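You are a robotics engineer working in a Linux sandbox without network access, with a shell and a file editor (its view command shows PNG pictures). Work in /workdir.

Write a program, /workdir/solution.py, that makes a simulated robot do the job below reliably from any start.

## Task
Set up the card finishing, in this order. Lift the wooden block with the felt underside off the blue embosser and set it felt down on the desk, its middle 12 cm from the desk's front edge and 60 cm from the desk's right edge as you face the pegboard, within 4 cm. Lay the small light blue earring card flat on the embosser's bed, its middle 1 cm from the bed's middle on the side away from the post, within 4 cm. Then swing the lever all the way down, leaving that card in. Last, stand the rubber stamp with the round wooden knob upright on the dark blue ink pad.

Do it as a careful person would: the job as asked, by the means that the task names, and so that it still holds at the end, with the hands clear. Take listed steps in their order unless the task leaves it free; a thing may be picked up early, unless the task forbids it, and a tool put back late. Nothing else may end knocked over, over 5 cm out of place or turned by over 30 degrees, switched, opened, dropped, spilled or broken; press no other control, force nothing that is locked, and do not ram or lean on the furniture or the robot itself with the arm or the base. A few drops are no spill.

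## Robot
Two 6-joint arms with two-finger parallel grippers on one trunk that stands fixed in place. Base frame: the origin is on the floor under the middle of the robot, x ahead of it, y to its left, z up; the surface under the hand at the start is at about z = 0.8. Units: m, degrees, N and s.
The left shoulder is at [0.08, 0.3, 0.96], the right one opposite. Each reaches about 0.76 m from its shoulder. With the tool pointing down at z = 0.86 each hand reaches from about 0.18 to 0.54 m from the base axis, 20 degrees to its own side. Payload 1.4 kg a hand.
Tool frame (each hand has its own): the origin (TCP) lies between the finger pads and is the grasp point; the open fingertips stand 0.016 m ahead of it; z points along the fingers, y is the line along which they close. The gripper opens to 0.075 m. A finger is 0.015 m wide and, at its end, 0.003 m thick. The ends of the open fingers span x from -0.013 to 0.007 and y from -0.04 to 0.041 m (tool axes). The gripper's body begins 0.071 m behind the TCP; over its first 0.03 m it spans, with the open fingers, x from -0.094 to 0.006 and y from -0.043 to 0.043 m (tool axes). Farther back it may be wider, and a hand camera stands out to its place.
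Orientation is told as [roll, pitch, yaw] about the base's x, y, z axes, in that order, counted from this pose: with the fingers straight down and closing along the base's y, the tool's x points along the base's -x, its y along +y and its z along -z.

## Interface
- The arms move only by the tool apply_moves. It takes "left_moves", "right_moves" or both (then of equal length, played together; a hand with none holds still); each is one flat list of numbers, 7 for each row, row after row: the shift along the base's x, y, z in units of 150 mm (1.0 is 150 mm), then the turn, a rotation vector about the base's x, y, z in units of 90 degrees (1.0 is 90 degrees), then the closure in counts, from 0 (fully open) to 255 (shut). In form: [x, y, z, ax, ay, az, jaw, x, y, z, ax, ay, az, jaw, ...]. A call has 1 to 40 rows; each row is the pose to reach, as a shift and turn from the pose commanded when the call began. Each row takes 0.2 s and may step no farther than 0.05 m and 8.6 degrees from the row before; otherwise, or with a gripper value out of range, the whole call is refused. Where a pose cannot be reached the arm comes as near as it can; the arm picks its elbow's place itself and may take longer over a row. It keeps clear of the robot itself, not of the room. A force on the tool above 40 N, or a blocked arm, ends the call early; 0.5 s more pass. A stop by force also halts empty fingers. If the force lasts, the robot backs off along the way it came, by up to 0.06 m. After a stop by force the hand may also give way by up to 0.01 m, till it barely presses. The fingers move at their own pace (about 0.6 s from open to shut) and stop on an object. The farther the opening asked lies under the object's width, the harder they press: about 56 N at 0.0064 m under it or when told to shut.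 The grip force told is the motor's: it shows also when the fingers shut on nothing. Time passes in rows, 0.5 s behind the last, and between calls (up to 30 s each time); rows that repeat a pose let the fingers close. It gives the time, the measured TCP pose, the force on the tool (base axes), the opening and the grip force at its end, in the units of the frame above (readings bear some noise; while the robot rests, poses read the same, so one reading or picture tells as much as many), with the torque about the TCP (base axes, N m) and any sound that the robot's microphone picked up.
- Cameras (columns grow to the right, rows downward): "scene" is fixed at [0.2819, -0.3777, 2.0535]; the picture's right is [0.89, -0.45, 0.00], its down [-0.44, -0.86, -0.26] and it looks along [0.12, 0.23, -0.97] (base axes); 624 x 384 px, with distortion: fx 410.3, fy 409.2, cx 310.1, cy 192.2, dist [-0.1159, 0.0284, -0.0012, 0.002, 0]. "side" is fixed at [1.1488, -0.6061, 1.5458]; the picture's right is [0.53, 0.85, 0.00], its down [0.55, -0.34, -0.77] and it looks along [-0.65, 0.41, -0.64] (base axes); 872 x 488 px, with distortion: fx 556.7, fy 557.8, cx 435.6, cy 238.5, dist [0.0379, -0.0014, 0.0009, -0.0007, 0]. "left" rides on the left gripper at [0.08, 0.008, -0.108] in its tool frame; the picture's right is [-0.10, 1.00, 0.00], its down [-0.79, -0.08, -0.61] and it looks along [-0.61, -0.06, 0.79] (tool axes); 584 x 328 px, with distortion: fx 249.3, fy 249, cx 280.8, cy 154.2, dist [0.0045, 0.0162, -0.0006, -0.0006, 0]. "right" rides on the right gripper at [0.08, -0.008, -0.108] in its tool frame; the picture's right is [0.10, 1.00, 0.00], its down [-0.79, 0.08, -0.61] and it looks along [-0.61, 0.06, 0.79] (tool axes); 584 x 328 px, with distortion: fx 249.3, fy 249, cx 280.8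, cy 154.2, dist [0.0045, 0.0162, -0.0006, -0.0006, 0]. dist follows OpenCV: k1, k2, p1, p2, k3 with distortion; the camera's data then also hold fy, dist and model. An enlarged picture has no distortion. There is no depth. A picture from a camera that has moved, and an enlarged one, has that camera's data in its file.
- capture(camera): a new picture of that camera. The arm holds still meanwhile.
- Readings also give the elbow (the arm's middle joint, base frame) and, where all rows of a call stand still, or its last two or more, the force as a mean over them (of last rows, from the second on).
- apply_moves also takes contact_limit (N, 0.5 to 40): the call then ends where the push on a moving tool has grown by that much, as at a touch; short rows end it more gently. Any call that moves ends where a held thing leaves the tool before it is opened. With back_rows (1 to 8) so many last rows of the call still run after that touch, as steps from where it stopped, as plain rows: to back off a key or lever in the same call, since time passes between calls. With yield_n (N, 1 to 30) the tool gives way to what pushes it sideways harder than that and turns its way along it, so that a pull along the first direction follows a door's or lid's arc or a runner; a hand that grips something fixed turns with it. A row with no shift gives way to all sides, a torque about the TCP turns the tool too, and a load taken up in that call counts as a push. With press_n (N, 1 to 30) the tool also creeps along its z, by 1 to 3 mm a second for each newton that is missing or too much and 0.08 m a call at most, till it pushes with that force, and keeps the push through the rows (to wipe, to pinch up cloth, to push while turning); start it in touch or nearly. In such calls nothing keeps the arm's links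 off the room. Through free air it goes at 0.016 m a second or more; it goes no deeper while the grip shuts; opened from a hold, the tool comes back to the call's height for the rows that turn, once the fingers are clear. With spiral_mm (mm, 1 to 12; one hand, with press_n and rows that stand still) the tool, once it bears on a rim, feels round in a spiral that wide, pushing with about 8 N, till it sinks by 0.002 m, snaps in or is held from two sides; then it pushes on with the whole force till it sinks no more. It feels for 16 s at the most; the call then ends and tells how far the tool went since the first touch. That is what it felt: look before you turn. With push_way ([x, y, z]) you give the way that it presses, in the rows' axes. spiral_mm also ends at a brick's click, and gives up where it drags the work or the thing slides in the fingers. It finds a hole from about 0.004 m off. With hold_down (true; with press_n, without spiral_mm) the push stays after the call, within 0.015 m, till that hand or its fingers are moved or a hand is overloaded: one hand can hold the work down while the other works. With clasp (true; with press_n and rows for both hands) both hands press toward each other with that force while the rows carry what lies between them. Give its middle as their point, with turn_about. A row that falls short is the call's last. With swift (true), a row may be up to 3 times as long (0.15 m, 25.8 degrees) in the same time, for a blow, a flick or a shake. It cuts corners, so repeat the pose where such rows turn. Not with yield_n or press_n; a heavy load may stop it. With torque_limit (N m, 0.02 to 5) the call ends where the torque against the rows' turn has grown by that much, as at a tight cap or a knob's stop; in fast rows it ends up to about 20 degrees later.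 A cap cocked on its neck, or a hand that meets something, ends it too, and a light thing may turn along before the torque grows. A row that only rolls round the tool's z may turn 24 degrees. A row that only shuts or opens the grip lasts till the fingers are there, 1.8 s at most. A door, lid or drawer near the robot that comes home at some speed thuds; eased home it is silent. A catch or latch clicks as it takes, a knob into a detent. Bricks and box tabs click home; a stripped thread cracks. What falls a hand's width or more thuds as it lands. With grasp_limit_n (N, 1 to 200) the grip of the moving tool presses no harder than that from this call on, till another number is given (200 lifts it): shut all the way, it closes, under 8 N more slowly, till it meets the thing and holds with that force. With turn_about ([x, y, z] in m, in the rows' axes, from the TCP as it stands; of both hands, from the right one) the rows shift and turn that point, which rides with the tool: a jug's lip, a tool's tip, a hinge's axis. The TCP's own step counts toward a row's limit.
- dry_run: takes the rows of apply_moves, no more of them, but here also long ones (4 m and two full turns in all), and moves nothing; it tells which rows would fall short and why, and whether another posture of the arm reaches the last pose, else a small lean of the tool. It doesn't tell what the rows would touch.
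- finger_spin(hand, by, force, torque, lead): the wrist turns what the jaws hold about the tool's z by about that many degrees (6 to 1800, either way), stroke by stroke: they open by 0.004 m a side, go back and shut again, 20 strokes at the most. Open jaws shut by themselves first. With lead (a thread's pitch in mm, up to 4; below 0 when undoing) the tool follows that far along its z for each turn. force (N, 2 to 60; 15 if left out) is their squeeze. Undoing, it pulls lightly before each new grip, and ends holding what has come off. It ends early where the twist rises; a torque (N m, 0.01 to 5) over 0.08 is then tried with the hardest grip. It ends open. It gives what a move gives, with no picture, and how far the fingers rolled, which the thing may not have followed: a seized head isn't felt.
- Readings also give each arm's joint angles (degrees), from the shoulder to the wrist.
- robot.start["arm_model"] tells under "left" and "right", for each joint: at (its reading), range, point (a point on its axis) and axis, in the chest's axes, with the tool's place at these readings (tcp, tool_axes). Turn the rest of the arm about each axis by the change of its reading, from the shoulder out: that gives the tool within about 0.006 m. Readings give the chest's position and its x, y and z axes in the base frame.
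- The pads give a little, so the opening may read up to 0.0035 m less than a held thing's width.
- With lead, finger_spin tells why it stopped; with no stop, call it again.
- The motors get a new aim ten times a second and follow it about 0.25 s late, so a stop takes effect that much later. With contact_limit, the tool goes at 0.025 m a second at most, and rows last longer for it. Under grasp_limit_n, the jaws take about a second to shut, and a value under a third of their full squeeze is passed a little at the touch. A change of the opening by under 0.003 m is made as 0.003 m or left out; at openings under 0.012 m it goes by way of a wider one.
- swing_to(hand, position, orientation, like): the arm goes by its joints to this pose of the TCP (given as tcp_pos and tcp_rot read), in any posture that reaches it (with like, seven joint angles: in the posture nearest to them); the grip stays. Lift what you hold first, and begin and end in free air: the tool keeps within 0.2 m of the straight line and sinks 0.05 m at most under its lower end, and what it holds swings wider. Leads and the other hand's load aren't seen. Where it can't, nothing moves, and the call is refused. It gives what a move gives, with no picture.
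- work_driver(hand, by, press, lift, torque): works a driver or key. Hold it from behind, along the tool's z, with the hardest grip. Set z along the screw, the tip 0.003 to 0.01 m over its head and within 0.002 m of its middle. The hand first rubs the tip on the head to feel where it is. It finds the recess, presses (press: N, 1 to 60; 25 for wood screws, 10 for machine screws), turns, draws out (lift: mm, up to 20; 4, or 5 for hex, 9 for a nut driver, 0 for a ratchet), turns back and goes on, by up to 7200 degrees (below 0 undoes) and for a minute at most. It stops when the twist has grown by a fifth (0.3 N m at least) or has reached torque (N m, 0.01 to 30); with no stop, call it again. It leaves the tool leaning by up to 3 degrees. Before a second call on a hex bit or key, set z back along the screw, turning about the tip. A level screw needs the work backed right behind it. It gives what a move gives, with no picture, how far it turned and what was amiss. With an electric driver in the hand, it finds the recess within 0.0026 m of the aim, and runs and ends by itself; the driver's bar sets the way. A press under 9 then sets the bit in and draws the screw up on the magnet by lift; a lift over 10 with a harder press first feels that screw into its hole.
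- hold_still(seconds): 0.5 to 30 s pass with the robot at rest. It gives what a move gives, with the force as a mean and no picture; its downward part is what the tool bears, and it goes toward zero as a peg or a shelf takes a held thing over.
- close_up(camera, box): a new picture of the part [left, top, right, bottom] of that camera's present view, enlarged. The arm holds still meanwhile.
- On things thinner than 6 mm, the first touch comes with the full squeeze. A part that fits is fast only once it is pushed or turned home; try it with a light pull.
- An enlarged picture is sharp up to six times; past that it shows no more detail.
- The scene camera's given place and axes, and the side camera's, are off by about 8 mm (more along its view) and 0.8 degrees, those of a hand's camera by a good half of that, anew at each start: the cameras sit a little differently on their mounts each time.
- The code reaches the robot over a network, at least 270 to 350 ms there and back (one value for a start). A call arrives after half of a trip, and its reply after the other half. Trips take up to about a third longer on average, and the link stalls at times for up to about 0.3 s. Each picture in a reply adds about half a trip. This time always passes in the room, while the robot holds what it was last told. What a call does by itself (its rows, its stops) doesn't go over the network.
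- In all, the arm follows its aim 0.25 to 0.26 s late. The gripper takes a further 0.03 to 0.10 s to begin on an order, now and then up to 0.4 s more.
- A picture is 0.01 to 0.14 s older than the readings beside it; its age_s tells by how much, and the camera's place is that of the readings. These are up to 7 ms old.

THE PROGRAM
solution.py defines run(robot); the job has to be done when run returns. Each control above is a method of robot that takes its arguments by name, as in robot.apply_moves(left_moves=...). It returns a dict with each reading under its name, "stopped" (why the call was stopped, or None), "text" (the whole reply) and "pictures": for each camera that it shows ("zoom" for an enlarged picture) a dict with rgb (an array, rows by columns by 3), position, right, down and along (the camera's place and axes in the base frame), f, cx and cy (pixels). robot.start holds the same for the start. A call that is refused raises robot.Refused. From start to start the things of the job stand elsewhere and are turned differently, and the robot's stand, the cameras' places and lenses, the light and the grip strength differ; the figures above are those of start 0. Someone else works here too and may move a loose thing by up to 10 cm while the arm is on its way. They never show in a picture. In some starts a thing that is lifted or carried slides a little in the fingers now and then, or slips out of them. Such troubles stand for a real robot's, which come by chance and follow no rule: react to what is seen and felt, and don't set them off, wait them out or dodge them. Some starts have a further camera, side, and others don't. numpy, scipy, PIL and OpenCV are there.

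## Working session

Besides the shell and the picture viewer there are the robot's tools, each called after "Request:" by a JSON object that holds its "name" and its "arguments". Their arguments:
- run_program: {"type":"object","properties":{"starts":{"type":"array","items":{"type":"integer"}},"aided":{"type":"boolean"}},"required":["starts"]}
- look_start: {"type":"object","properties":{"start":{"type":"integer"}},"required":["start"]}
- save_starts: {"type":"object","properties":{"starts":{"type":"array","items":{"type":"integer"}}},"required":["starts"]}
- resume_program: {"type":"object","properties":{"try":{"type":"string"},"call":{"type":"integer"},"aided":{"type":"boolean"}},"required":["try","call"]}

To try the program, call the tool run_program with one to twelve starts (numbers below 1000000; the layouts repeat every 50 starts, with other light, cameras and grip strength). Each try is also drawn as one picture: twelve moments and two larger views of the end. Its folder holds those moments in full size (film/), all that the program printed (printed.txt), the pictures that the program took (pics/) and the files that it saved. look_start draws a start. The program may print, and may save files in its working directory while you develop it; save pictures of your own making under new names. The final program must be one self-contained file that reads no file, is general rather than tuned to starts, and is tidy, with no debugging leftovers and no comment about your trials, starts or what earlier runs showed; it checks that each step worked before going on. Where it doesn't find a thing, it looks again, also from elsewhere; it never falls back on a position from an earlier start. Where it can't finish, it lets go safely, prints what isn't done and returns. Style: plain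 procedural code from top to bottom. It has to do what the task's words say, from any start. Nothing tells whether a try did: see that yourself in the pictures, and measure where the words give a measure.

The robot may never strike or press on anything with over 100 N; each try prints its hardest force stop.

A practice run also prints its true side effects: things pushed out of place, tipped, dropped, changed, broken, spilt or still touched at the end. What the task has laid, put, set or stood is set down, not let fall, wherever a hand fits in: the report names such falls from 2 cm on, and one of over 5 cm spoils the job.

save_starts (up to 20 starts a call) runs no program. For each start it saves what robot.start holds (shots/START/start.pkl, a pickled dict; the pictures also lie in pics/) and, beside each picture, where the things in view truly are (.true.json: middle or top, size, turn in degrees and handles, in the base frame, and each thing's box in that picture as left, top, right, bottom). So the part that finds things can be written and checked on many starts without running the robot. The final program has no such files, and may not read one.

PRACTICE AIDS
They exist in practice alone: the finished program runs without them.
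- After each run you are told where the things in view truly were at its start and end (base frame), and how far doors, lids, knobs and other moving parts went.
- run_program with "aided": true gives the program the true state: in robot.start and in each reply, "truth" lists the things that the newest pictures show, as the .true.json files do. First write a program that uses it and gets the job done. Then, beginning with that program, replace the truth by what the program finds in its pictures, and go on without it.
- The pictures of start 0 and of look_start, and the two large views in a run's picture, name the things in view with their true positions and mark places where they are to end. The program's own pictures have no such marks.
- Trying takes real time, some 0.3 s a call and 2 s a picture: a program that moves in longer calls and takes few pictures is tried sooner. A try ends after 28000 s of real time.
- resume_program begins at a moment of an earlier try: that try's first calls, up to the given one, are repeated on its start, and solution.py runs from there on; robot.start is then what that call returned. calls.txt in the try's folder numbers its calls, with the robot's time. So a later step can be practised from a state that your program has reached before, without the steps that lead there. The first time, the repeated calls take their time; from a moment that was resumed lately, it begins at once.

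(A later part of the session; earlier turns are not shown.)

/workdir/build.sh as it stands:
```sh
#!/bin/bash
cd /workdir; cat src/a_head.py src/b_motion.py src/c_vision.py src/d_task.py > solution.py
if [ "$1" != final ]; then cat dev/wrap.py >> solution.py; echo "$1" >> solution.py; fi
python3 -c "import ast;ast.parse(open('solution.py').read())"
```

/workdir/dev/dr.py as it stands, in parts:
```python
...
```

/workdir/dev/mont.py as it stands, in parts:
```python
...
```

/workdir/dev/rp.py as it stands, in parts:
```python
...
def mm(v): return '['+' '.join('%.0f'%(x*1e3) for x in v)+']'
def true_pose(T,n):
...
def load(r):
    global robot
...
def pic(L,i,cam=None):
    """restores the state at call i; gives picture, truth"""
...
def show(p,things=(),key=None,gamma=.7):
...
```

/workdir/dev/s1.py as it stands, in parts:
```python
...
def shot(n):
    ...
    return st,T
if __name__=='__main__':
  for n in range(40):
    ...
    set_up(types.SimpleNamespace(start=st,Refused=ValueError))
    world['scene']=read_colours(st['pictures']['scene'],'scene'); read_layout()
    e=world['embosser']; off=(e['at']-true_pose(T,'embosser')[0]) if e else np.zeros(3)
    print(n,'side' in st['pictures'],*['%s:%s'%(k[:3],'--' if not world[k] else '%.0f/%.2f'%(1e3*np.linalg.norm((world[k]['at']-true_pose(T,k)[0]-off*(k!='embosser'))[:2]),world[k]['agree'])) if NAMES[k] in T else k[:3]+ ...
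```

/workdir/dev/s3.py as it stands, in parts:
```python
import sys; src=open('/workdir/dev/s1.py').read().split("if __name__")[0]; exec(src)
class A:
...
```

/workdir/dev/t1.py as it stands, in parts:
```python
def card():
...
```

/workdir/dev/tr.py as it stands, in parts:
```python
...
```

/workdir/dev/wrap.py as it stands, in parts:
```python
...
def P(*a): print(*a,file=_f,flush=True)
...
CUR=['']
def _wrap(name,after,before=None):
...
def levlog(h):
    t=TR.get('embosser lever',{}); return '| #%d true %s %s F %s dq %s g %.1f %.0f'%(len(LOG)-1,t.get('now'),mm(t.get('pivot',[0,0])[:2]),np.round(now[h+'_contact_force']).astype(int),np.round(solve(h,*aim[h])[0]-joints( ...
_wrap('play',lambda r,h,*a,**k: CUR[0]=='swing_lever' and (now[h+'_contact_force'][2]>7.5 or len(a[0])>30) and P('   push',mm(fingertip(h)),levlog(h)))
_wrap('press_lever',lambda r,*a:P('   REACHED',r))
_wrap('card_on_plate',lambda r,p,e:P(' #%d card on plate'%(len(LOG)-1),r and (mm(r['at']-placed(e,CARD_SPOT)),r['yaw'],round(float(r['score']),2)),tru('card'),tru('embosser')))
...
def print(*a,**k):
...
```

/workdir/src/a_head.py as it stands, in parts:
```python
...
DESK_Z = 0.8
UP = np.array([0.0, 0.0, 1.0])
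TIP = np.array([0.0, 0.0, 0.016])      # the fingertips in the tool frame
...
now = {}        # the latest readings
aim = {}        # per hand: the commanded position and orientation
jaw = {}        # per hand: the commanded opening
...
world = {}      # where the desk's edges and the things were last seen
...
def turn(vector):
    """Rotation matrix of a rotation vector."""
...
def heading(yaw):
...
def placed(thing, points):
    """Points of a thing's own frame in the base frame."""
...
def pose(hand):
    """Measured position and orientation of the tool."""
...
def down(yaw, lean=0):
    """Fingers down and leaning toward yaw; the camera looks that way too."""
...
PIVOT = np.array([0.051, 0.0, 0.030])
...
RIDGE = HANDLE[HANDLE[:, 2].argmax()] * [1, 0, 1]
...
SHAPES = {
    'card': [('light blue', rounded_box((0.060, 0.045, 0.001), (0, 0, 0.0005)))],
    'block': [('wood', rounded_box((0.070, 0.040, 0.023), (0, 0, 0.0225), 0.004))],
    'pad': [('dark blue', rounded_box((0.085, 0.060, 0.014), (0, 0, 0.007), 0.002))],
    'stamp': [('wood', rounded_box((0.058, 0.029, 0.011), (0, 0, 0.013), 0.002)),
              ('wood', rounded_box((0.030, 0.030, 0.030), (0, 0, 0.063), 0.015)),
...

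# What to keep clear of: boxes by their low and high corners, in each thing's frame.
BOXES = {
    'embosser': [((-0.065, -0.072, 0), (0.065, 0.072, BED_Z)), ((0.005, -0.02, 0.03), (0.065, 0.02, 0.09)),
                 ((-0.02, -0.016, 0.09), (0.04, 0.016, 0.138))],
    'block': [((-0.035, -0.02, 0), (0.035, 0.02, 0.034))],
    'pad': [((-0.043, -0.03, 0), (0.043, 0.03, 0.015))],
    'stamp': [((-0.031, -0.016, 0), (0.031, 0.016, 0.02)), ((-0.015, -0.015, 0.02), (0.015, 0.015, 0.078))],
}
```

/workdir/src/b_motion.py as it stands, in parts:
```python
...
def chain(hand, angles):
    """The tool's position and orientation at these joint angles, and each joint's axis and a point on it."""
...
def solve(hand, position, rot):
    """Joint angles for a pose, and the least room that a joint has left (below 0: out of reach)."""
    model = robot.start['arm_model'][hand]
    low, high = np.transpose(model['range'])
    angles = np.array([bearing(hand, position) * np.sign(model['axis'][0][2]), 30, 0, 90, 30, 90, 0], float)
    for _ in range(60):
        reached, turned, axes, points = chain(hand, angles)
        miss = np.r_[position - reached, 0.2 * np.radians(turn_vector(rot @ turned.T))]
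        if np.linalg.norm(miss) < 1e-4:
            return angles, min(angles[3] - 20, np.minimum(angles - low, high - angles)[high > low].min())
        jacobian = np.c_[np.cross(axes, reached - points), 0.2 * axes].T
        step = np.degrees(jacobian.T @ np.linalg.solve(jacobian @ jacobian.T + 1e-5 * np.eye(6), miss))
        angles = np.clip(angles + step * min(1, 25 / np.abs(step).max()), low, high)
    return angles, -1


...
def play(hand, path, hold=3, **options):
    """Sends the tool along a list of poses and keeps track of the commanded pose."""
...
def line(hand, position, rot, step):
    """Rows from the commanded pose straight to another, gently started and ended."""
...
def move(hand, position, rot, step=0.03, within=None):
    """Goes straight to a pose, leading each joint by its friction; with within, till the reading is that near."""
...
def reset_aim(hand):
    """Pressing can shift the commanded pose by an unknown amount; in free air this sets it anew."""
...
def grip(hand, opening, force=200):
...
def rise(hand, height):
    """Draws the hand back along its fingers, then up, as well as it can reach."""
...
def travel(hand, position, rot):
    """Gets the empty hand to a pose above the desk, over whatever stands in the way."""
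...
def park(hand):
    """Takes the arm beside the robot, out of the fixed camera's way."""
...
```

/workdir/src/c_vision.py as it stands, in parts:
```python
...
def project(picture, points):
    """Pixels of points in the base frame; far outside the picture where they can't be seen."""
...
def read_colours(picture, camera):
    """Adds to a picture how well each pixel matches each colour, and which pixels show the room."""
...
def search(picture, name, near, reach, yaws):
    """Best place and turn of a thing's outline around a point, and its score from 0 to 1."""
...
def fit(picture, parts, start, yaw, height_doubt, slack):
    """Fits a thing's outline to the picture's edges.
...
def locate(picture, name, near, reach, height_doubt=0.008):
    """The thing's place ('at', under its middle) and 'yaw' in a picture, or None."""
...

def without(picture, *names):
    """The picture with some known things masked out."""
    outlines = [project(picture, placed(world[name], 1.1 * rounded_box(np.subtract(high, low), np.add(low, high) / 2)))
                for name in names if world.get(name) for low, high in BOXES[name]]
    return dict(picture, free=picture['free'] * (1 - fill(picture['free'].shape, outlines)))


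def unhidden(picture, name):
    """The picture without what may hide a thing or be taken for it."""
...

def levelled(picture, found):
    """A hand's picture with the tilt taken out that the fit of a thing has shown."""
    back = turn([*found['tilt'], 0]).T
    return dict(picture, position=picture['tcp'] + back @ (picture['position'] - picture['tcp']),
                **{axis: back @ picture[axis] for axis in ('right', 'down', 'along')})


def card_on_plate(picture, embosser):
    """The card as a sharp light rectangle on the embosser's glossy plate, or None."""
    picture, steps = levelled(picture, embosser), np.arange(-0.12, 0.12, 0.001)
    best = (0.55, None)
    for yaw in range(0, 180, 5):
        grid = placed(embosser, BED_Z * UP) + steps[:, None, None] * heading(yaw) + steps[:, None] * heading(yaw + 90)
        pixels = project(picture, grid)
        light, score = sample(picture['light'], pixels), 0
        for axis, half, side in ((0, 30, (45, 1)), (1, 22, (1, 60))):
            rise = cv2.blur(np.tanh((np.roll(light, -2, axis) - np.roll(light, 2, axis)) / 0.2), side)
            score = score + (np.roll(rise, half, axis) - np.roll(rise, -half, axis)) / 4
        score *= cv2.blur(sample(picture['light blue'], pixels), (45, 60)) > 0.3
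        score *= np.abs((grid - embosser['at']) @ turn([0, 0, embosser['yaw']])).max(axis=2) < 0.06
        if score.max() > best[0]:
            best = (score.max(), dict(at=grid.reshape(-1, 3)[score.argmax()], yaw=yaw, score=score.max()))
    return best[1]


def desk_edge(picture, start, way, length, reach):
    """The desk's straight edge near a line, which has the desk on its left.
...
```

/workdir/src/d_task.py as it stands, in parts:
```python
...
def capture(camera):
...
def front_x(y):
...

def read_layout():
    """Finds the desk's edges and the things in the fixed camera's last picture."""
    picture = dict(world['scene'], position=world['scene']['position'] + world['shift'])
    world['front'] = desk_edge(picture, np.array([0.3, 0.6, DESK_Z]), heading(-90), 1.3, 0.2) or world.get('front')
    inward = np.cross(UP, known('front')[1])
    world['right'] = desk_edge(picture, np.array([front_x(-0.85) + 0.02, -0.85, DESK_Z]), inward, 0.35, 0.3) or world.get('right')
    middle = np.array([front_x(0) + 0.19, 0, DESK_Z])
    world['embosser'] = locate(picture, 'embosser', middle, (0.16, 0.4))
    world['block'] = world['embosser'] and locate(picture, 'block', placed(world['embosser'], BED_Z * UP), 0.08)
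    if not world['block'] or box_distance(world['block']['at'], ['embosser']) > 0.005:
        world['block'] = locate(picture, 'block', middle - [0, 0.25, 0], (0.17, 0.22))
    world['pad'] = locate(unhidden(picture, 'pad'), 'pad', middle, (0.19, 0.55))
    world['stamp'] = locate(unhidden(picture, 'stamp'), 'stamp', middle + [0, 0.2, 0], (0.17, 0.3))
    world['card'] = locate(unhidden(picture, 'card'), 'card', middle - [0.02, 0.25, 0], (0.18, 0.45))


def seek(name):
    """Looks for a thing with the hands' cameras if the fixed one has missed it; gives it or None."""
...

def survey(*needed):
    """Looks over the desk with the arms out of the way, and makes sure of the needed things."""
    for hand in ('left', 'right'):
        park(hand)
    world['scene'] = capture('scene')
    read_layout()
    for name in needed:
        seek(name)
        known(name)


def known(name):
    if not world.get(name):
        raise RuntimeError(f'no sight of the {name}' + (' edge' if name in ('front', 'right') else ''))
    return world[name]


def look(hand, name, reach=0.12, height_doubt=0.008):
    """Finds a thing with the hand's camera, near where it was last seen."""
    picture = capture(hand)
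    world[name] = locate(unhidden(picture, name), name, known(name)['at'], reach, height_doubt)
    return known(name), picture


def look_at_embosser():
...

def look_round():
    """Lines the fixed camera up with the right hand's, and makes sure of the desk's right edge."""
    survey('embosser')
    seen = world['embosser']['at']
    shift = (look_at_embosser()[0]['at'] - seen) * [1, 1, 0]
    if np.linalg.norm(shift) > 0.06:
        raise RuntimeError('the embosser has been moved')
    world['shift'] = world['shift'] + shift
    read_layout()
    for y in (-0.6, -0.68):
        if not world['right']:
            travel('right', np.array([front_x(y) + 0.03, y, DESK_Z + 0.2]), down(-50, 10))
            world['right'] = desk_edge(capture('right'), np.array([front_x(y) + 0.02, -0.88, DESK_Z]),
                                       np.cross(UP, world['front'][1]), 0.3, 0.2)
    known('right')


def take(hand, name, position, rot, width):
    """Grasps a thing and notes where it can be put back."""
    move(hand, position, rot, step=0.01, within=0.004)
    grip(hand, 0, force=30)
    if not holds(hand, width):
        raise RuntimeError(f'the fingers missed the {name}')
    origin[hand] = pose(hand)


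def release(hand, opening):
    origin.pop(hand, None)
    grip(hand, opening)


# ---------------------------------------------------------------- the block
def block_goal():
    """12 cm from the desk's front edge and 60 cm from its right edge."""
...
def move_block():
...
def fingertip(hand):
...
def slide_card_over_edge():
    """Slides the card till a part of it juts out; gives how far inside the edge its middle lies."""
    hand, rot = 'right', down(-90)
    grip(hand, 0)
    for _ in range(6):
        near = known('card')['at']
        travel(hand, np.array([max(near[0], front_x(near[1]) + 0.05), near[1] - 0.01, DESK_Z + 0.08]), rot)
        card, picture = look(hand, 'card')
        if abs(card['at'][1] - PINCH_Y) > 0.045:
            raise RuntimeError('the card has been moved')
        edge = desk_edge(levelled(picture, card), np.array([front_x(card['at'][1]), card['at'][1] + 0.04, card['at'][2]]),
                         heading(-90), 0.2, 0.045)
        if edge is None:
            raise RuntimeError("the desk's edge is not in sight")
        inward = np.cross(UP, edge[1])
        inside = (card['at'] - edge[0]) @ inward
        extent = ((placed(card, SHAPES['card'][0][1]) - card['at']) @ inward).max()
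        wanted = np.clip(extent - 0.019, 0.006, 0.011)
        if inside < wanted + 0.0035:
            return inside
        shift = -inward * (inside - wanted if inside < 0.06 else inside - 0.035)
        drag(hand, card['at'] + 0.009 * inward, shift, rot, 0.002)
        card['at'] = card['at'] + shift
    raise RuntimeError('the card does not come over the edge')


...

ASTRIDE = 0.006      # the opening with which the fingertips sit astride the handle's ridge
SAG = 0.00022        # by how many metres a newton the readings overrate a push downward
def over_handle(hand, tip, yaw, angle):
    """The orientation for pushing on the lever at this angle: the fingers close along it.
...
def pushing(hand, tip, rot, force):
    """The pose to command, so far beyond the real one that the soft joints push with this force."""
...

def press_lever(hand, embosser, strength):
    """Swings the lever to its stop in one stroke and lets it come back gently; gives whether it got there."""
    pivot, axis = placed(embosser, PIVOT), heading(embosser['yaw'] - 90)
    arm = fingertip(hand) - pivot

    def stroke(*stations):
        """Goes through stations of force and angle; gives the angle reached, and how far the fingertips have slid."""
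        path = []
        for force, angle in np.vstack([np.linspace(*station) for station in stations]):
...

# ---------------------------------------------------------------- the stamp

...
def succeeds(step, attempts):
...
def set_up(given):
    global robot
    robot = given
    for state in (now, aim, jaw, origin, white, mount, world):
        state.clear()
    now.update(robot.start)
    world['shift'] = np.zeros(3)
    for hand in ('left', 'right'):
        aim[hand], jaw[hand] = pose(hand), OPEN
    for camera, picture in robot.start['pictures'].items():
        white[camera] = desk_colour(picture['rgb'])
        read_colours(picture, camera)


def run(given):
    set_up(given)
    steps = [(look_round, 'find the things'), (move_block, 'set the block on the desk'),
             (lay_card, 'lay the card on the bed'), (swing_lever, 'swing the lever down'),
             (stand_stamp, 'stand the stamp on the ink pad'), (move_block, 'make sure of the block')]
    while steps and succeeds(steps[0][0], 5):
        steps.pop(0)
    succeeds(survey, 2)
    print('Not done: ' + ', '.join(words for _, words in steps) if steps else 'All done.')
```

View /workdir/dev/m1.png

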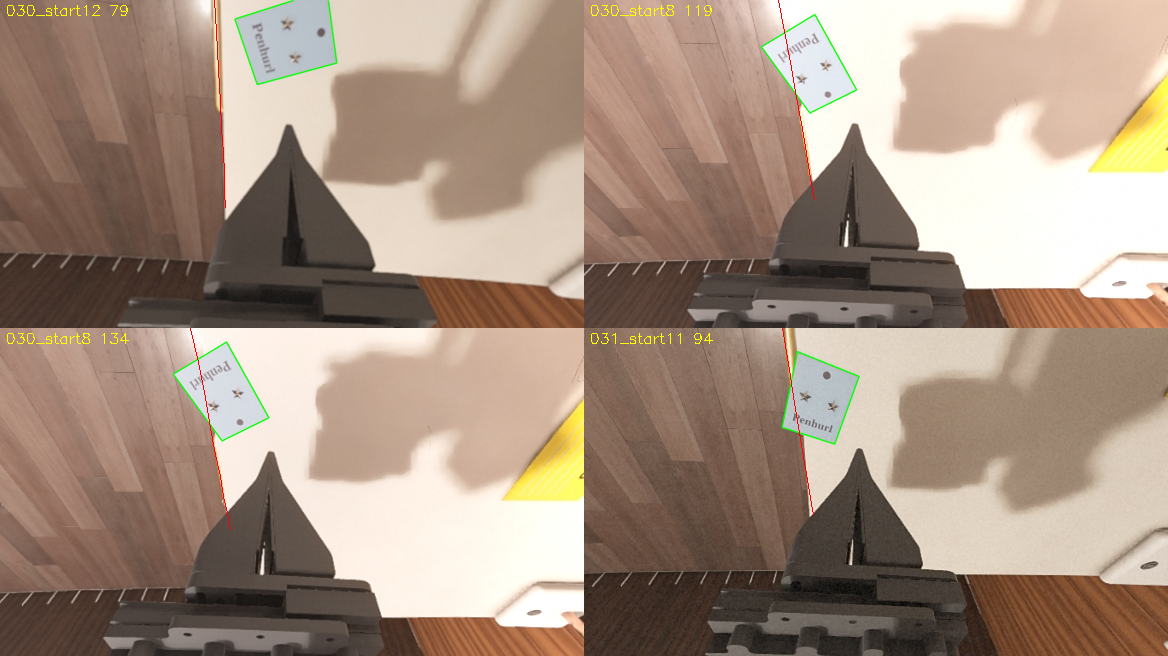

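```bash
cd /workdir; cat > dev/s4.py <<'E'
import sys; src=open('/workdir/dev/s1.py').read().split("if __name__")[0]; exec(src)
ims=[]
for n in range(40):
    st,T=shot(n); set_up(types.SimpleNamespace(start=st,Refused=ValueError))
    p=world['scene']=read_colours(st['pictures']['scene'],'scene'); read_layout()
    e=true_pose(T,'embosser')[0]; world['shift']=(e-world['embosser']['at'])*[1,1,0]; read_layout()
    g=np.array([e[0]-.105,e[1]-.25,.8]); err=(block_goal()-g)[:2]*1e3 if world['right'] else np.array([(front_x(g[1])+.12-g[0])*1e3,0])
    f=(front_x(-.6)-e[0]+.225)*1e3
    print(n,'%.0f,%.0f f%.0f'%(*err,f),end=' | ')
    if np.abs(err).max()>13 or abs(f)>16:
        q=dict(p,position=p['position']+world['shift']); im=show(p,gamma=1)
        for k in('front','right'):
            if world[k]: cv2.polylines(im,[project(q,world[k][0]+np.linspace(-.7,.7,29)[:,None]*world[k][1]).astype(np.int32)],False,(0,0,255),1)
        cv2.putText(im,str(n),(5,15),0,.5,(0,255,255)); ims.append(im)
print(len(ims))
ims=(ims+[np.zeros_like(ims[0])])[:min(4,len(ims)+len(ims)%2)] if ims else []
if ims: cv2.imwrite('dev/m1.png',np.vstack([np.hstack(ims[j:j+2]) for j in range(0,len(ims),2)]))
E
python3 dev/s4.py
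```

```text
0 -1,0 f-1 | 1 -3,-1 f-2 | 2 -3,1 f-6 | 3 -21,-7 f-24 | 4 -1,11 f-2 | 5 2,4 f3 | 6 0,-7 f-2 | 7 -3,2 f-8 | 8 -3,-1 f-3 | 9 2,-14 f3 | 10 -4,-19 f-2 | 11 -3,-16 f-4 | 12 -2,8 f-5 | 13 2,19 f3 | 14 2,4 f4 | 15 3,-0 f7 | 16 -0,11 f-6 | 17 -4,9 f-2 | 18 -5,-3 f-8 | 19 2,20 f-2 | 20 2,5 f5 | 21 -2,-3 f-2 | 22 -3,-1 f-7 | 23 1,-2 f3 | 24 -2,-4 f-5 | 25 -21,1 f-23 | 26 -3,1 f-4 | 27 -0,0 f-1 | 28 2,10 f4 | 29 1,13 f1 | 30 3,-11 f7 | 31 -4,2 f-4 | 32 -1,-5 f-1 | 33 -4,-14 f-9 | 34 -5,-6 f-5 | 35 -6,-5 f-10 | 36 1,4 f2 | 37 0,-4 f1 | 38 -7,-3 f-12 | 39 -1,-6 f-3 | 8
```

View /workdir/dev/m1.png

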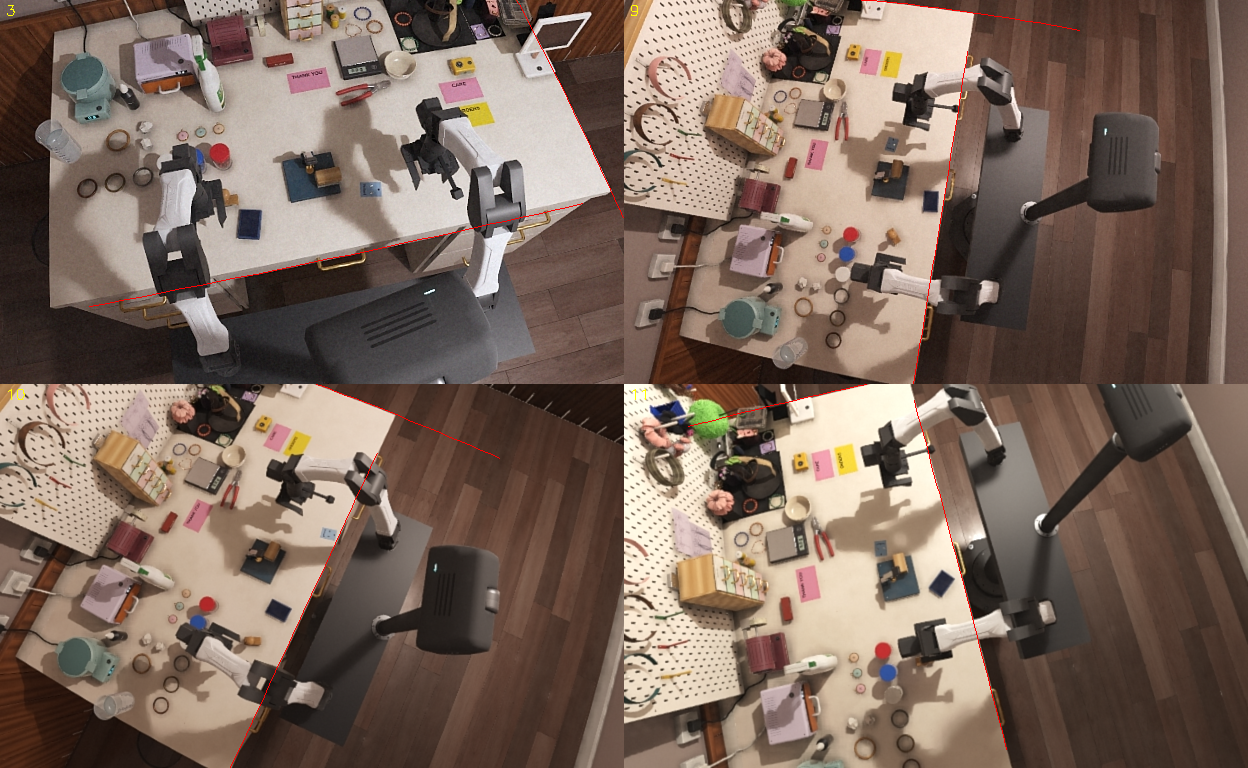

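```bash
cd /workdir; python3 dev/dr.py 033_start7 41 49 | cut -c1-140; python3 dev/dr.py 033_start9 42 49| cut -c1-140; python3 dev/tr.py 033_start9 130 133; python3 - <<'E'
exec(open('/workdir/dev/rp.py').read())
ims=[]
for r,i in (('033_start7',40),('033_start7',52),('033_start9',133),('033_start1',162)):
    L=load(r); p,T=pic(L,i); f=L[i][1]['found'][0]; ims.append(show(p,[f[:2]]))
cv2.imwrite('dev/m1.png',np.vstack([np.hstack(ims[:2]),np.hstack(ims[2:])]))
E
```

```text
41 apply_m 12 [8 5 -62]  tip [510.7 -121.8 804.5] F [-2 -1  1] g0.0 ('[456.0 -143.0 800.0]', -19, 0) 
42 apply_m 8 [0 0 0] P tip [512.3 -121.0 800.2] F [ 1 -1  4] g0.0 ('[456.0 -143.0 800.0]', -19, 0) 
43 apply_m 19 [-36 -173 0] P tip [503.4 -250.1 799.2] F [5 7 7] g0.0 ('[456.0 -143.0 800.0]', -19, 0) 
44 apply_m 4 [-19 -31 0] P tip [494.3 -285.7 799.3] F [6 6 5] g0.0 ('[456.0 -143.0 800.0]', -19, 0) 
45 apply_m 2 [-12 -6 0] P tip [487.8 -299.5 799.1] F [7 5 5] g0.0 ('[456.0 -143.0 800.0]', -19, 0) 
46 apply_m 1 [-8 4 0] P tip [485.1 -302.5 799.1] F [7 4 5] g0.0 ('[456.0 -143.0 800.0]', -19, 0) 
47 apply_m 6 [47 25 6]  tip [485.4 -302.1 799.4] F [-6  0  5] g0.0 ('[456.0 -143.0 800.0]', -19, 0) 
48 apply_m 6 [0 0 70]  tip [478.8 -302.7 845.5] F [-2 -1 -2] g0.0 ('[456.0 -143.0 800.0]', -19, 0) 
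49 swing_t 0   tip [478.8 -303.0 845.4] F [-1 -1 -1] g0.0 ('[456.0 -143.0 800.0]', -19, 0) 
42 apply_m 12 [9 11 -64]  tip [542.7 -200.8 802.4] F [-3  0  1] g0.0 ('[470.0 -168.0 800.0]', 174, 0) 
43 apply_m 8 [0 0 0] P tip [543.6 -200.5 798.7] F [-1 -1  5] g0.0 ('[470.0 -168.0 800.0]', 174, 0) 
44 apply_m 16 [-58 -136 0] P tip [519.2 -297.2 795.8] F [6 6 7] g0.0 ('[470.0 -168.0 800.0]', 174, 0) 
45 apply_m 4 [-23 -27 0] P tip [504.3 -329.2 795.4] F [6 5 5] g0.0 ('[470.0 -168.0 800.0]', 174, 0) 
46 apply_m 2 [-13 -5 0] P tip [497.0 -340.0 795.2] F [10  4  5] g0.0 ('[470.0 -168.0 800.0]', 174, 0) 
47 apply_m 6 [48 28 6]  tip [498.3 -340.4 798.2] F [-6 -2  6] g0.0 ('[470.0 -168.0 800.0]', 174, 0) 
48 apply_m 6 [0 0 70]  tip [492.9 -337.7 841.0] F [ 0  0 -2] g0.0 ('[470.0 -168.0 800.0]', 174, 0) 
49 swing_t 0   tip [492.8 -338.0 840.9] F [0 0 1] g0.0 ('[470.0 -168.0 800.0]', 174, 0) 
130 apply_m tcp [430 -560 867] F [ 1  0 -2] card[436 -575 863] y160 t41 
131 apply_m tcp [470 -378 865] F [ 2 -3 -1] card[481 -383 863] y179 t41 
132 apply_m tcp [457 -143 865] F [-2 -1  2] card[466 -132 868] y-152 t35 
133 capture tcp [457 -143 865] F [-2 -1  2] 
```

View /workdir/dev/m1.png

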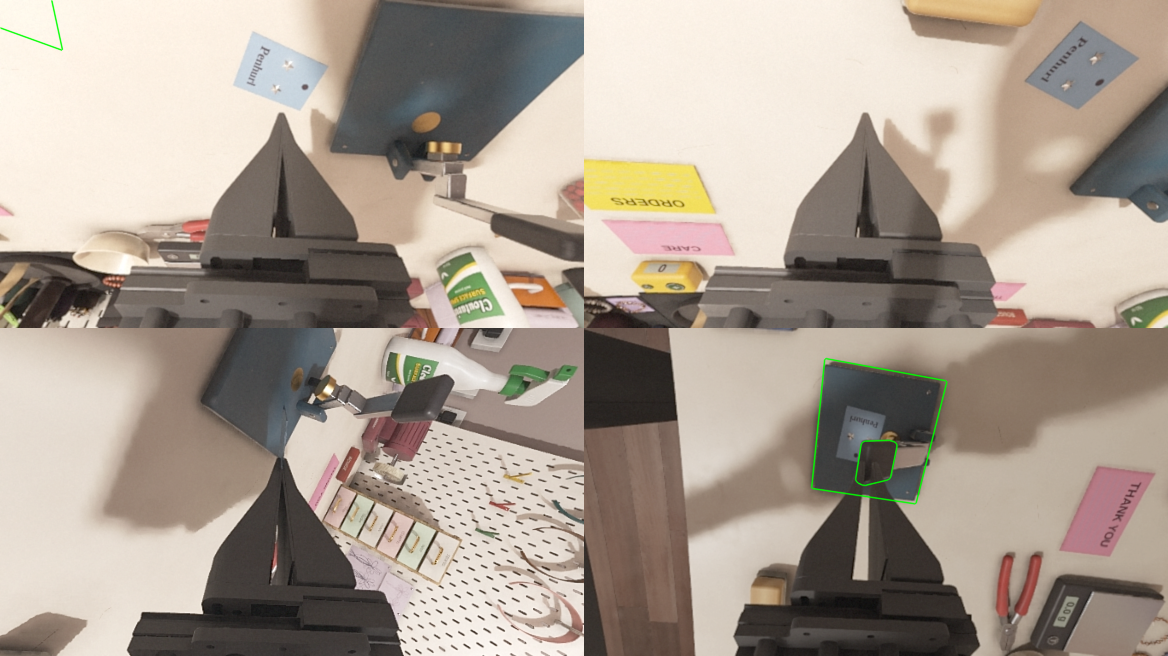

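```bash
cd /workdir; python3 - <<'E'
exec(open('/workdir/dev/rp.py').read())
L=load('033_start9'); p,T=pic(L,133); near=L[133][1]['found'][0][2]
s=search(p,'embosser',near,.12,np.arange(-40,41,5)); print(near,s)
s2=search(p,'embosser',s[1],.02,np.arange(-40,41,5)); print(s2)
ims=[]
for st in ((s2[1],s2[2]),(near,0)):
    for sl in(.009,.03):
        f=fit(p,SHAPES['embosser'],*st,.008,sl); print(f); ims.append(show(p,[('embosser',f)]))
cv2.imwrite('dev/m1.png',np.vstack([np.hstack([show(p,[('embosser',dict(at=near,yaw=0))],key='blue'),ims[1]]),np.hstack([show(p,key='black'),ims[3]])]))
E
python3 dev/tr.py 033_start1 162 168; python3 - <<'E'
exec(open('/workdir/dev/rp.py').read())
L=load('033_start1')
for i in (163,164,165,166):
    now.update(L[i][2]); print(i,mm(fingertip('right')),now['right_tcp_rot'],now['right_contact_force'],now['right_finger_gap'],now['right_gripper_force'],now['right_joint angles'])
E
```

```text
[ 0.513 -0.053  0.8  ] (0.3499321937561035, array([ 0.487, -0.067,  0.8  ]), np.int64(-40))
(0.3549407720565796, array([ 0.485, -0.069,  0.8  ]), np.int64(-40))
{'at': array([ 0.481, -0.069,  0.809]), 'yaw': np.float64(-34.3822022413086), 'tilt': array([-2.081,  5.142]), 'bias': np.float64(-0.051586566683949064), 'agree': np.float64(0.14), 'visible': np.float64(0.78125)}
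{'at': array([ 0.443, -0.076,  0.804]), 'yaw': np.float64(25.291898877831287), 'tilt': array([-0.52 , -1.144]), 'bias': np.float64(0.06529403460452697), 'agree': np.float64(0.189873417721519), 'visible': np.float64(0.6171875)}
{'at': array([ 0.495, -0.053,  0.805]), 'yaw': np.float64(-0.33319782514019197), 'tilt': array([-0.046, -0.343]), 'bias': np.float64(0.03696770481407856), 'agree': np.float64(0.2087912087912088), 'visible': np.float64(0.7109375)}
{'at': array([ 0.493, -0.053,  0.803]), 'yaw': np.float64(3.694731559772764), 'tilt': array([ 0.241, -0.585]), 'bias': np.float64(0.0705626027714627), 'agree': np.float64(0.23076923076923078), 'visible': np.float64(0.7109375)}
162 capture tcp [499 3 969] F [-2 -1  0] 
163 apply_m tcp [497 5 958] F [-2 -2 -2] 
164 apply_m tcp [495 2 954] F [ 5  3 10] 
165 apply_m tcp [497 6 957] F [0 0 0] 
166 apply_m tcp [432 -24 818] F [-2 -2  8] card[501 1 812] y174 t0 
167 swing_t tcp [433 -24 819] F [-1 -1  1] 
168 apply_m tcp [490 25 891] F [-4 -2  1] card[519 16 812] y171 t0 embosser[533 14 821] y-94 t0 
163 [498 10 942] [4.6, 17.8, -82.2] [-1.9, -1.7, -1.8] 0.005 0.1 [25.9, 50.6, 0.0, 42.5, 76.7, 74.7, 110.2]
164 [495 6 939] [1.6, 16.7, -83.0] [5.1, 2.6, 10.1] 0.005 0.0 [25.7, 54.9, 0.0, 34.5, 83.5, 74.8, 109.8]
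165 [497 11 942] [3.0, 18.0, -82.5] [-0.1, -0.4, -0.1] 0.005 0.0 [25.7, 53.3, 0.0, 37.6, 80.4, 73.9, 110.0]
166 [431 -27 802] [-8.2, -11.0, -72.2] [-1.6, -2.2, 8.1] 0.005 0.0 [34.4, 59.3, 0.0, 52.4, 79.4, 98.1, 108.1]
```

View /workdir/dev/m1.png

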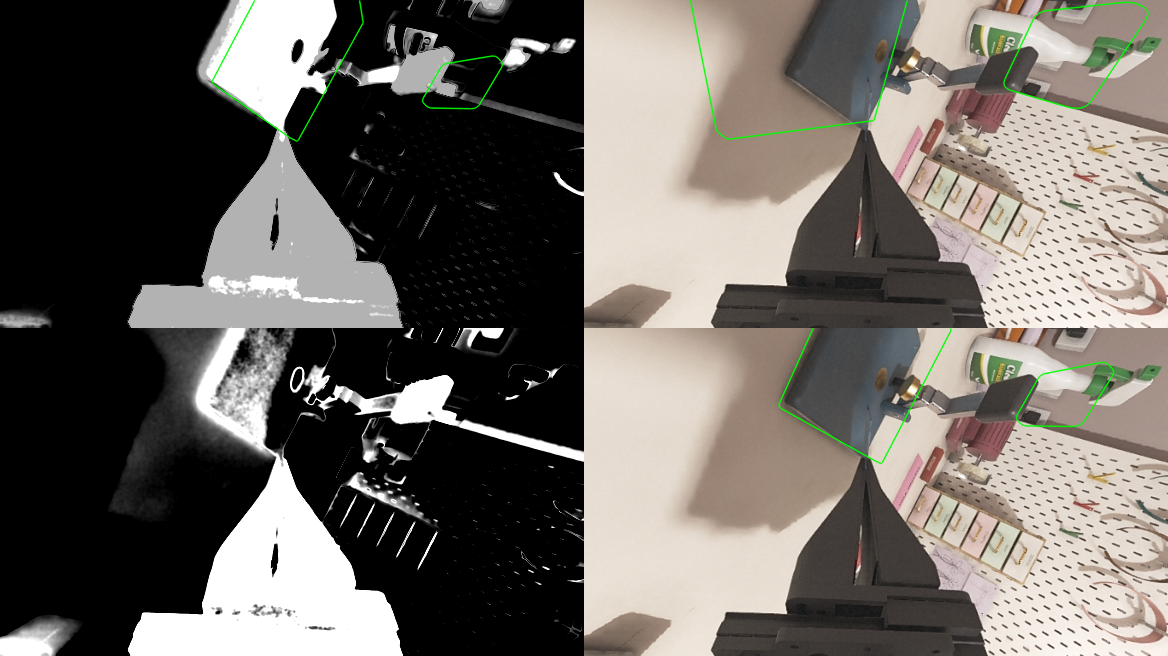

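```bash
cd /workdir; python3 - <<'E'
exec(open('/workdir/dev/rp.py').read())
L=load('033_start1')
for i in (167,168,169,170):
    k=L[i][1]; now.update(L[i][2]); r=np.array(k.get('right_moves',[0]*7)).reshape(-1,7); print(i,L[i][0],len(r),mm(r[-1,:3]*.15),(r[-1,3:6]*90).round(),mm(pose('right')[0]),now['right_tcp_rot'],now['right_contact_force'],now['right_joint angles'], [l[:150] for l in L[i][2]['text'].split('\n') if not l.startswith(('left_','right_','clock','chest','truth','right joints'))])
now.update(L[167][2]); p,R=pose('right'); q,room=solve('right',p-.06*R[:,2],R); print(q,room,chain('right',q)[0],p-.06*R[:,2])
E
```

```text
167 swing_to 1 [0 0 0] [0 0 0] [433 -24 819] [-8.0, -10.9, -72.4] [-0.7, -1.0, 1.1] [34.3, 59.1, 0.0, 52.4, 79.4, 98.1, 108.2] []
168 apply_moves 10 [55 49 66] [  8. -12.  -0.] [490 25 891] [6.8, -5.9, -74.2] [-3.6, -2.1, 0.8] [35.1, 66.8, 0.0, 21.0, 87.7, 97.8, 108.7] []
169 apply_moves 12 [4 3 127] [  9. -12.  -0.] [493 27 1005] [19.4, -1.6, -75.2] [3.2, 3.3, 1.6] [35.2, 51.6, 0.0, 26.6, 84.1, 98.0, 108.9] []
170 apply_moves 8 [5 -23 -13] [15. 15. -4.] [497 5 995] [8.8, 16.6, -80.5] [2.6, 1.8, 0.6] [26.5, 49.4, 0.0, 35.8, 81.2, 77.0, 109.8] []
[ 35.241  67.548   0.     20.775  88.     97.823 109.157] -1 [0.488 0.025 0.885] [ 0.438 -0.011  0.877]
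```

```bash
cd /workdir; python3 - <<'E'
p='src/b_motion.py'; s=open(p).read()
s=s.replace("""        jacobian = np.c_[np.cross(axes, reached - points), 0.2 * axes].T
""","""        jacobian = np.c_[np.cross(axes, reached - points), 0.2 * axes].T
        jacobian *= np.where(miss @ jacobian > 0, angles < high, angles > low)      # without joints at their limits
""")
open(p,'w').write(s)

p='src/c_vision.py'; s=open(p).read()
s=s.replace('''def levelled(picture, found):
    """A hand's picture with the tilt taken out that the fit of a thing has shown."""
    back = turn([*found['tilt'], 0]).T
''','''def levelled(picture, tilt):
    """A hand's picture with a tilt about the tool taken out."""
    back = turn([*tilt, 0]).T
''')
s=s.replace("levelled(picture, embosser), np","levelled(picture, embosser['tilt']), np")
s=s.replace('''def without(picture, *names):''','''def locate_tilted(picture, name, near):
    """Finds a thing close to a hand that leans much more than its readings tell."""
    fits = []
    for tilt in itertools.product((-5, 0, 5), repeat=2):
        found = locate(levelled(picture, tilt), name, near, 0.05)
        if found:
            fits.append(dict(found, tilt=found['tilt'] + tilt))
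    return max(fits, key=lambda found: found['agree'] * found['visible'], default=None)


def without(picture, *names):''')
open(p,'w').write(s)

p='src/a_head.py'; s=open(p).read()
s=s.replace("""    'block': [((-0.035, -0.02, 0)""","""    'card': [((-0.03, -0.023, 0), (0.03, 0.023, 0.001))],
    'block': [((-0.035, -0.02, 0)""")
s=s.replace("""             'stamp': [((-0.031""","""    'stamp': [((-0.031""")
s=s.rstrip('\n')+"\nOBSTACLES = ['embosser', 'block', 'pad', 'stamp']\n\n\n"
s=s.replace("# What to keep clear of: boxes by their low and high corners, in each thing's frame.","# The room that each thing takes: boxes by their low and high corners, in its own frame.")
open(p,'w').write(s)

import re
for p in ('src/b_motion.py','src/d_task.py'):
    s=open(p).read(); s=re.sub(r', BOXES([,)])',r', OBSTACLES\1',s); open(p,'w').write(s)

p='src/d_task.py'; s=open(p).read()
old=s[s.index('def read_layout():'):s.index("    middle = np.array([front_x(0) + 0.19")]
new='''def read_layout():
    """Finds the things in the fixed camera's last picture."""
    picture = dict(world['scene'], position=world['scene']['position'] + world['shift'])
'''
s=s.replace(old,new)
old=s[s.index('def survey(*needed):'):s.index('def known(name):')]
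new='''def overview():
    """A picture of the fixed camera with the arms out of the way."""
    for hand in ('left', 'right'):
        park(hand)
    world['scene'] = capture('scene')
    return world['scene']


def survey(*needed):
    """Looks over the desk and makes sure of the needed things."""
    overview()
    read_layout()
    for name in needed:
        seek(name)
        known(name)


'''
s=s.replace(old,new)
s=s.replace("""    world[name] = locate(unhidden(picture, name), name, known(name)['at'], reach, height_doubt)
""","""    near = known(name)['at']
    world[name] = locate(unhidden(picture, name), name, near, reach, height_doubt)
    if name == 'embosser' and not (world[name] and world[name]['agree'] > 0.68):
        world[name] = locate_tilted(picture, name, near) or world[name]
""")
old=s[s.index('def look_round():'):s.index('def take(hand')]
new='''def look_round():
    """Finds the desk's edges, and lines the fixed camera up with the right hand's."""
    hand, world['shift'] = 'right', np.zeros(3)
    picture = overview()
    world['front'] = desk_edge(picture, np.array([0.3, 0.6, DESK_Z]), heading(-90), 1.3, 0.2)
    way = known('front')[1]
    inward = np.cross(UP, way)
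    right = desk_edge(picture, np.array([front_x(-0.85) + 0.02, -0.85, DESK_Z]), inward, 0.35, 0.3)
    survey('embosser')
    seen = world['embosser']['at']
    shift = (look_at_embosser()[0]['at'] - seen) * [1, 1, 0]
    if np.linalg.norm(shift) > 0.06:
        raise RuntimeError('the embosser has been moved')
    world['shift'], world['front'] = shift, (world['front'][0] + shift, way)
    world['right'] = right and (right[0] + shift, right[1])
    read_layout()

    # From before the desk, the fixed camera takes the lower rim of the top for its edge.
    y = world['embosser']['at'][1] - 0.3
    travel(hand, np.array([front_x(y) + 0.08, y, DESK_Z + 0.06]), down(-90))
    edge = desk_edge(capture(hand), np.array([front_x(y + 0.06), y + 0.06, DESK_Z]), way, 0.16, 0.05)
    if edge and (edge[0] - world['front'][0]) @ inward > 0.008:
        world['front'] = edge[0], way
    for y in (-0.6, -0.68):
        if not world['right']:
            travel(hand, np.array([front_x(y) + 0.03, y, DESK_Z + 0.2]), down(-50, 10))
            world['right'] = desk_edge(capture(hand), np.array([front_x(y) + 0.02, -0.88, DESK_Z]), inward, 0.3, 0.2)
    known('right')


'''
s=s.replace(old,new)
s=s.replace("    world['shift'] = np.zeros(3)\n    for hand in ('left', 'right'):\n        aim","    for hand in ('left', 'right'):\n        aim")
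s=s.replace("""        travel(hand, np.array([max(near[0], front_x(near[1]) + 0.05), near[1] - 0.01, DESK_Z + 0.08]), rot)
""","""        travel(hand, np.array([front_x(near[1]) + 0.08, near[1] + 0.02, DESK_Z + 0.08]), rot)
""")
s=s.replace("""        edge = desk_edge(levelled(picture, card), np.array([front_x(card['at'][1]), card['at'][1] + 0.04, card['at'][2]]),
                         heading(-90), 0.2, 0.045)
""","""        behind = np.array([front_x(card['at'][1]), card['at'][1] + 0.09, card['at'][2]])
        edge = desk_edge(without(levelled(picture, card['tilt']), 'card'), behind, heading(-90), 0.22, 0.04)
""")
old=s[s.index('def press_lever('):s.index('# ---------------------------------------------------------------- the stamp')]
new='''def reach_handle(hand, inward):
    """Brings the fingertips down astride the handle's ridge, by so much nearer to the post."""
    ridge = placed(world['embosser'], RIDGE)
    rot = over_handle(hand, ridge + 0.04 * UP, world['embosser']['yaw'], 0)
    travel(hand, ridge + 0.04 * UP - rot @ TIP, rot)
    for height in (0.02, 0.012, -0.005):
        embosser, _ = look(hand, 'embosser', 0.12 if height > 0.015 else 0.02)
        ridge = placed(embosser, RIDGE + [inward, 0, 0])
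        rot = over_handle(hand, ridge + max(height, 0.012) * UP, embosser['yaw'], 0)
        move(hand, ridge + height * UP - rot @ TIP, rot, step=0.008, within=0.002 if height > 0 else None)


def stroke(hand, arm, *legs):
    """Pushes on the lever at the end of an arm from its pivot, through legs from one force and angle to another.

    Gives the angle reached, and how far the fingertips have slid outward along the arm.
    """
    yaw = world['embosser']['yaw']
    pivot, axis = placed(world['embosser'], PIVOT), heading(yaw - 90)
    path = []
    for force, angle in np.vstack([np.linspace(*leg) for leg in legs]):
        tip = pivot + turn(angle * axis) @ arm
        way = turn(np.interp(angle, (0, 30), (-4, 3)) * axis) @ -UP
        path.append(pushing(hand, tip, over_handle(hand, tip, yaw, angle), force * way))
    play(hand, line(hand, *path[0], 0.012) + path[1:], hold=1)
    offset = fingertip(hand) + SAG * force * UP - pivot
    offset -= (offset - arm) @ axis * axis
    return (np.degrees(np.arctan2(np.cross(arm, offset) @ axis, arm @ offset)),
            np.linalg.norm(offset) - np.linalg.norm(arm))


def press_lever(hand):
    """Swings the lever to its stop in one stroke and lets it come back gently; gives whether it got there."""
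    pivot = placed(world['embosser'], PIVOT)
    angle, slid = stroke(hand, fingertip(hand) - pivot, [(2, 0), (8, 0), 7])
    if abs(slid) > 0.01 or angle > 8:
        return False
    arm = fingertip(hand) + SAG * 8 * UP - pivot
    with contextlib.suppress(RuntimeError):      # ease off, or the robot takes the handle for a held thing
        stroke(hand, arm, [(4, 0), (-1, 0), 3])
    angle, slid = stroke(hand, arm, [(1, 0), (15, 0), 7], [(16, 0), (28, 45), 25], [(29, 45), (31, 45), 3],
                         [(29, 45), (27, 45), 2])
    if abs(slid) > 0.016 or now[hand + '_contact_force'][2] < 10:
        return False
    for force in (34, 37):
        before, (angle, _) = angle, stroke(hand, arm, [(28, 45), (force, 45), 6], [(force, 45), (27, 45), 5])
        at_stop = 42 < angle < 52 or 38 < angle < min(before + 1.5, 52)
        if at_stop:
            break
    stroke(hand, arm, [(26, 45), (21, 45), 5], [(21, 44), (12, 0), 24], [(10, 0), (-3, 0), 6])
    return at_stop


def swing_lever():
    """Two fingertips astride the handle's ridge push nearly straight down, so the embosser can't slide."""
    survey('embosser')
    hand = 'left' if world['embosser']['at'][1] > 0.025 else 'right'
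    grip(hand, ASTRIDE)
    inward = INWARD
    for _ in range(3):
        reach_handle(hand, inward)
        done = press_lever(hand)
        reset_aim(hand)
        ridge = placed(world['embosser'], RIDGE)
        inward += -0.003 if (fingertip(hand) - ridge) @ heading(world['embosser']['yaw']) > 0.003 else 0.003
        rise(hand, ridge[2] + 0.04)
        if done:
            return
    raise RuntimeError('the lever does not go all the way down')


'''
s=s.replace(old,new)
s=s.replace("ASTRIDE = 0.006 ","INWARD = 0.001\nASTRIDE = 0.006 ")
s=s.replace("succeeds(steps[0][0], 5)","succeeds(steps[0][0], 7)")
open(p,'w').write(s)

p='dev/wrap.py'; s=open(p).read()
a=s.index("_wrap('play',"); b=s.index("_wrap('press_lever'")
s=s[:a]+"_wrap('stroke',lambda r,h,*a:P('   push',mm(fingertip(h)),'ang %.1f slid %.1f'%(r[0],r[1]*1e3),levlog(h)))\n"+s[b:]
open(p,'w').write(s)
for p in ('dev/s1.py','dev/s4.py'):
    s=open(p).read()
    if 's1' in p: s=s.replace("if __name__","""_su=set_up
def set_up(g):
    _su(g); world['shift']=np.zeros(3); p=read_colours(g.start['pictures']['scene'],'scene')
    world['front']=desk_edge(p, np.array([0.3, 0.6, DESK_Z]), heading(-90), 1.3, 0.2); world['right']=None
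if __name__""")
    open(p,'w').write(s)
E
grep -n "OBSTACLES\|BOXES" src/*.py | cut -c1-150; python3 - <<'E'
exec(open('/workdir/dev/rp.py').read())
L=load('033_start1'); now.update(L[167][2]); p,R=pose('right'); q,room=solve('right',p-.06*R[:,2],R); print(q,room,chain('right',q)[0],p-.06*R[:,2])
L=load('033_start9'); p,T=pic(L,133); t=time.time(); print(locate_tilted(p,'embosser',L[133][1]['found'][0][2]),time.time()-t)
E
cat > dev/x2.py <<'E'
def levtest():
    look_round(); move_block(); survey('embosser'); CUR[0]='swing_lever'
    hand = 'left' if world['embosser']['at'][1] > 0.025 else 'right'
    for gap,inw in ((.010,.002),(.010,-.002),(.010,.006),(.006,.001),(.006,-.003),(.006,.005)):
        P('== TEST',gap,inw); grip(hand,.03); grip(hand,gap)
        try:
            reach_handle(hand,inw); press_lever(hand)
        except RuntimeError as e: P('!!',e)
        reset_aim(hand); rise(hand,.98)
E
./build.sh "$(cat dev/x2.py; echo "ONLY='levtest()'")"
```

```text
src/a_head.py:113:BOXES = {
src/a_head.py:121:OBSTACLES = ['embosser', 'block', 'pad', 'stamp']
src/b_motion.py:155:            for low, high in BOXES[name]:
src/b_motion.py:205:        if swept[12:24, :, 2].min() > DESK_Z + 0.02 and box_distance(swept[12:24], OBSTACLES).min() > 0.03:
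src/c_vision.py:239:                for name in names if world.get(name) for low, high in BOXES[name]]
src/d_task.py:71:    rot = choose('right', [post], [down(50, lean) for lean in (15, 25, 35)], OPEN, OBSTACLES, 0.05)
src/d_task.py:234:        ahead = card + np.clip(way_round(card, goal, OBSTACLES, 0.055) - card, -0.2, 0.2)
src/d_task.py:344:                     [down(yaw, lean) for lean in range(15, 65, 8) for yaw in (60, 90, 30, 0)], 0, OBSTACLES)
[ 35.154  56.89    0.     43.689  88.     97.683 108.983] -1 [ 0.434 -0.014  0.874] [ 0.438 -0.011  0.877]
{'at': array([ 0.517, -0.051,  0.783]), 'yaw': np.float64(0.6654288162259951), 'tilt': array([-2.541,  3.033]), 'bias': np.float64(-0.5095056322344242), 'agree': np.float64(0.8775510204081632), 'visible': np.float64(0.765625)} 2.738013744354248
```

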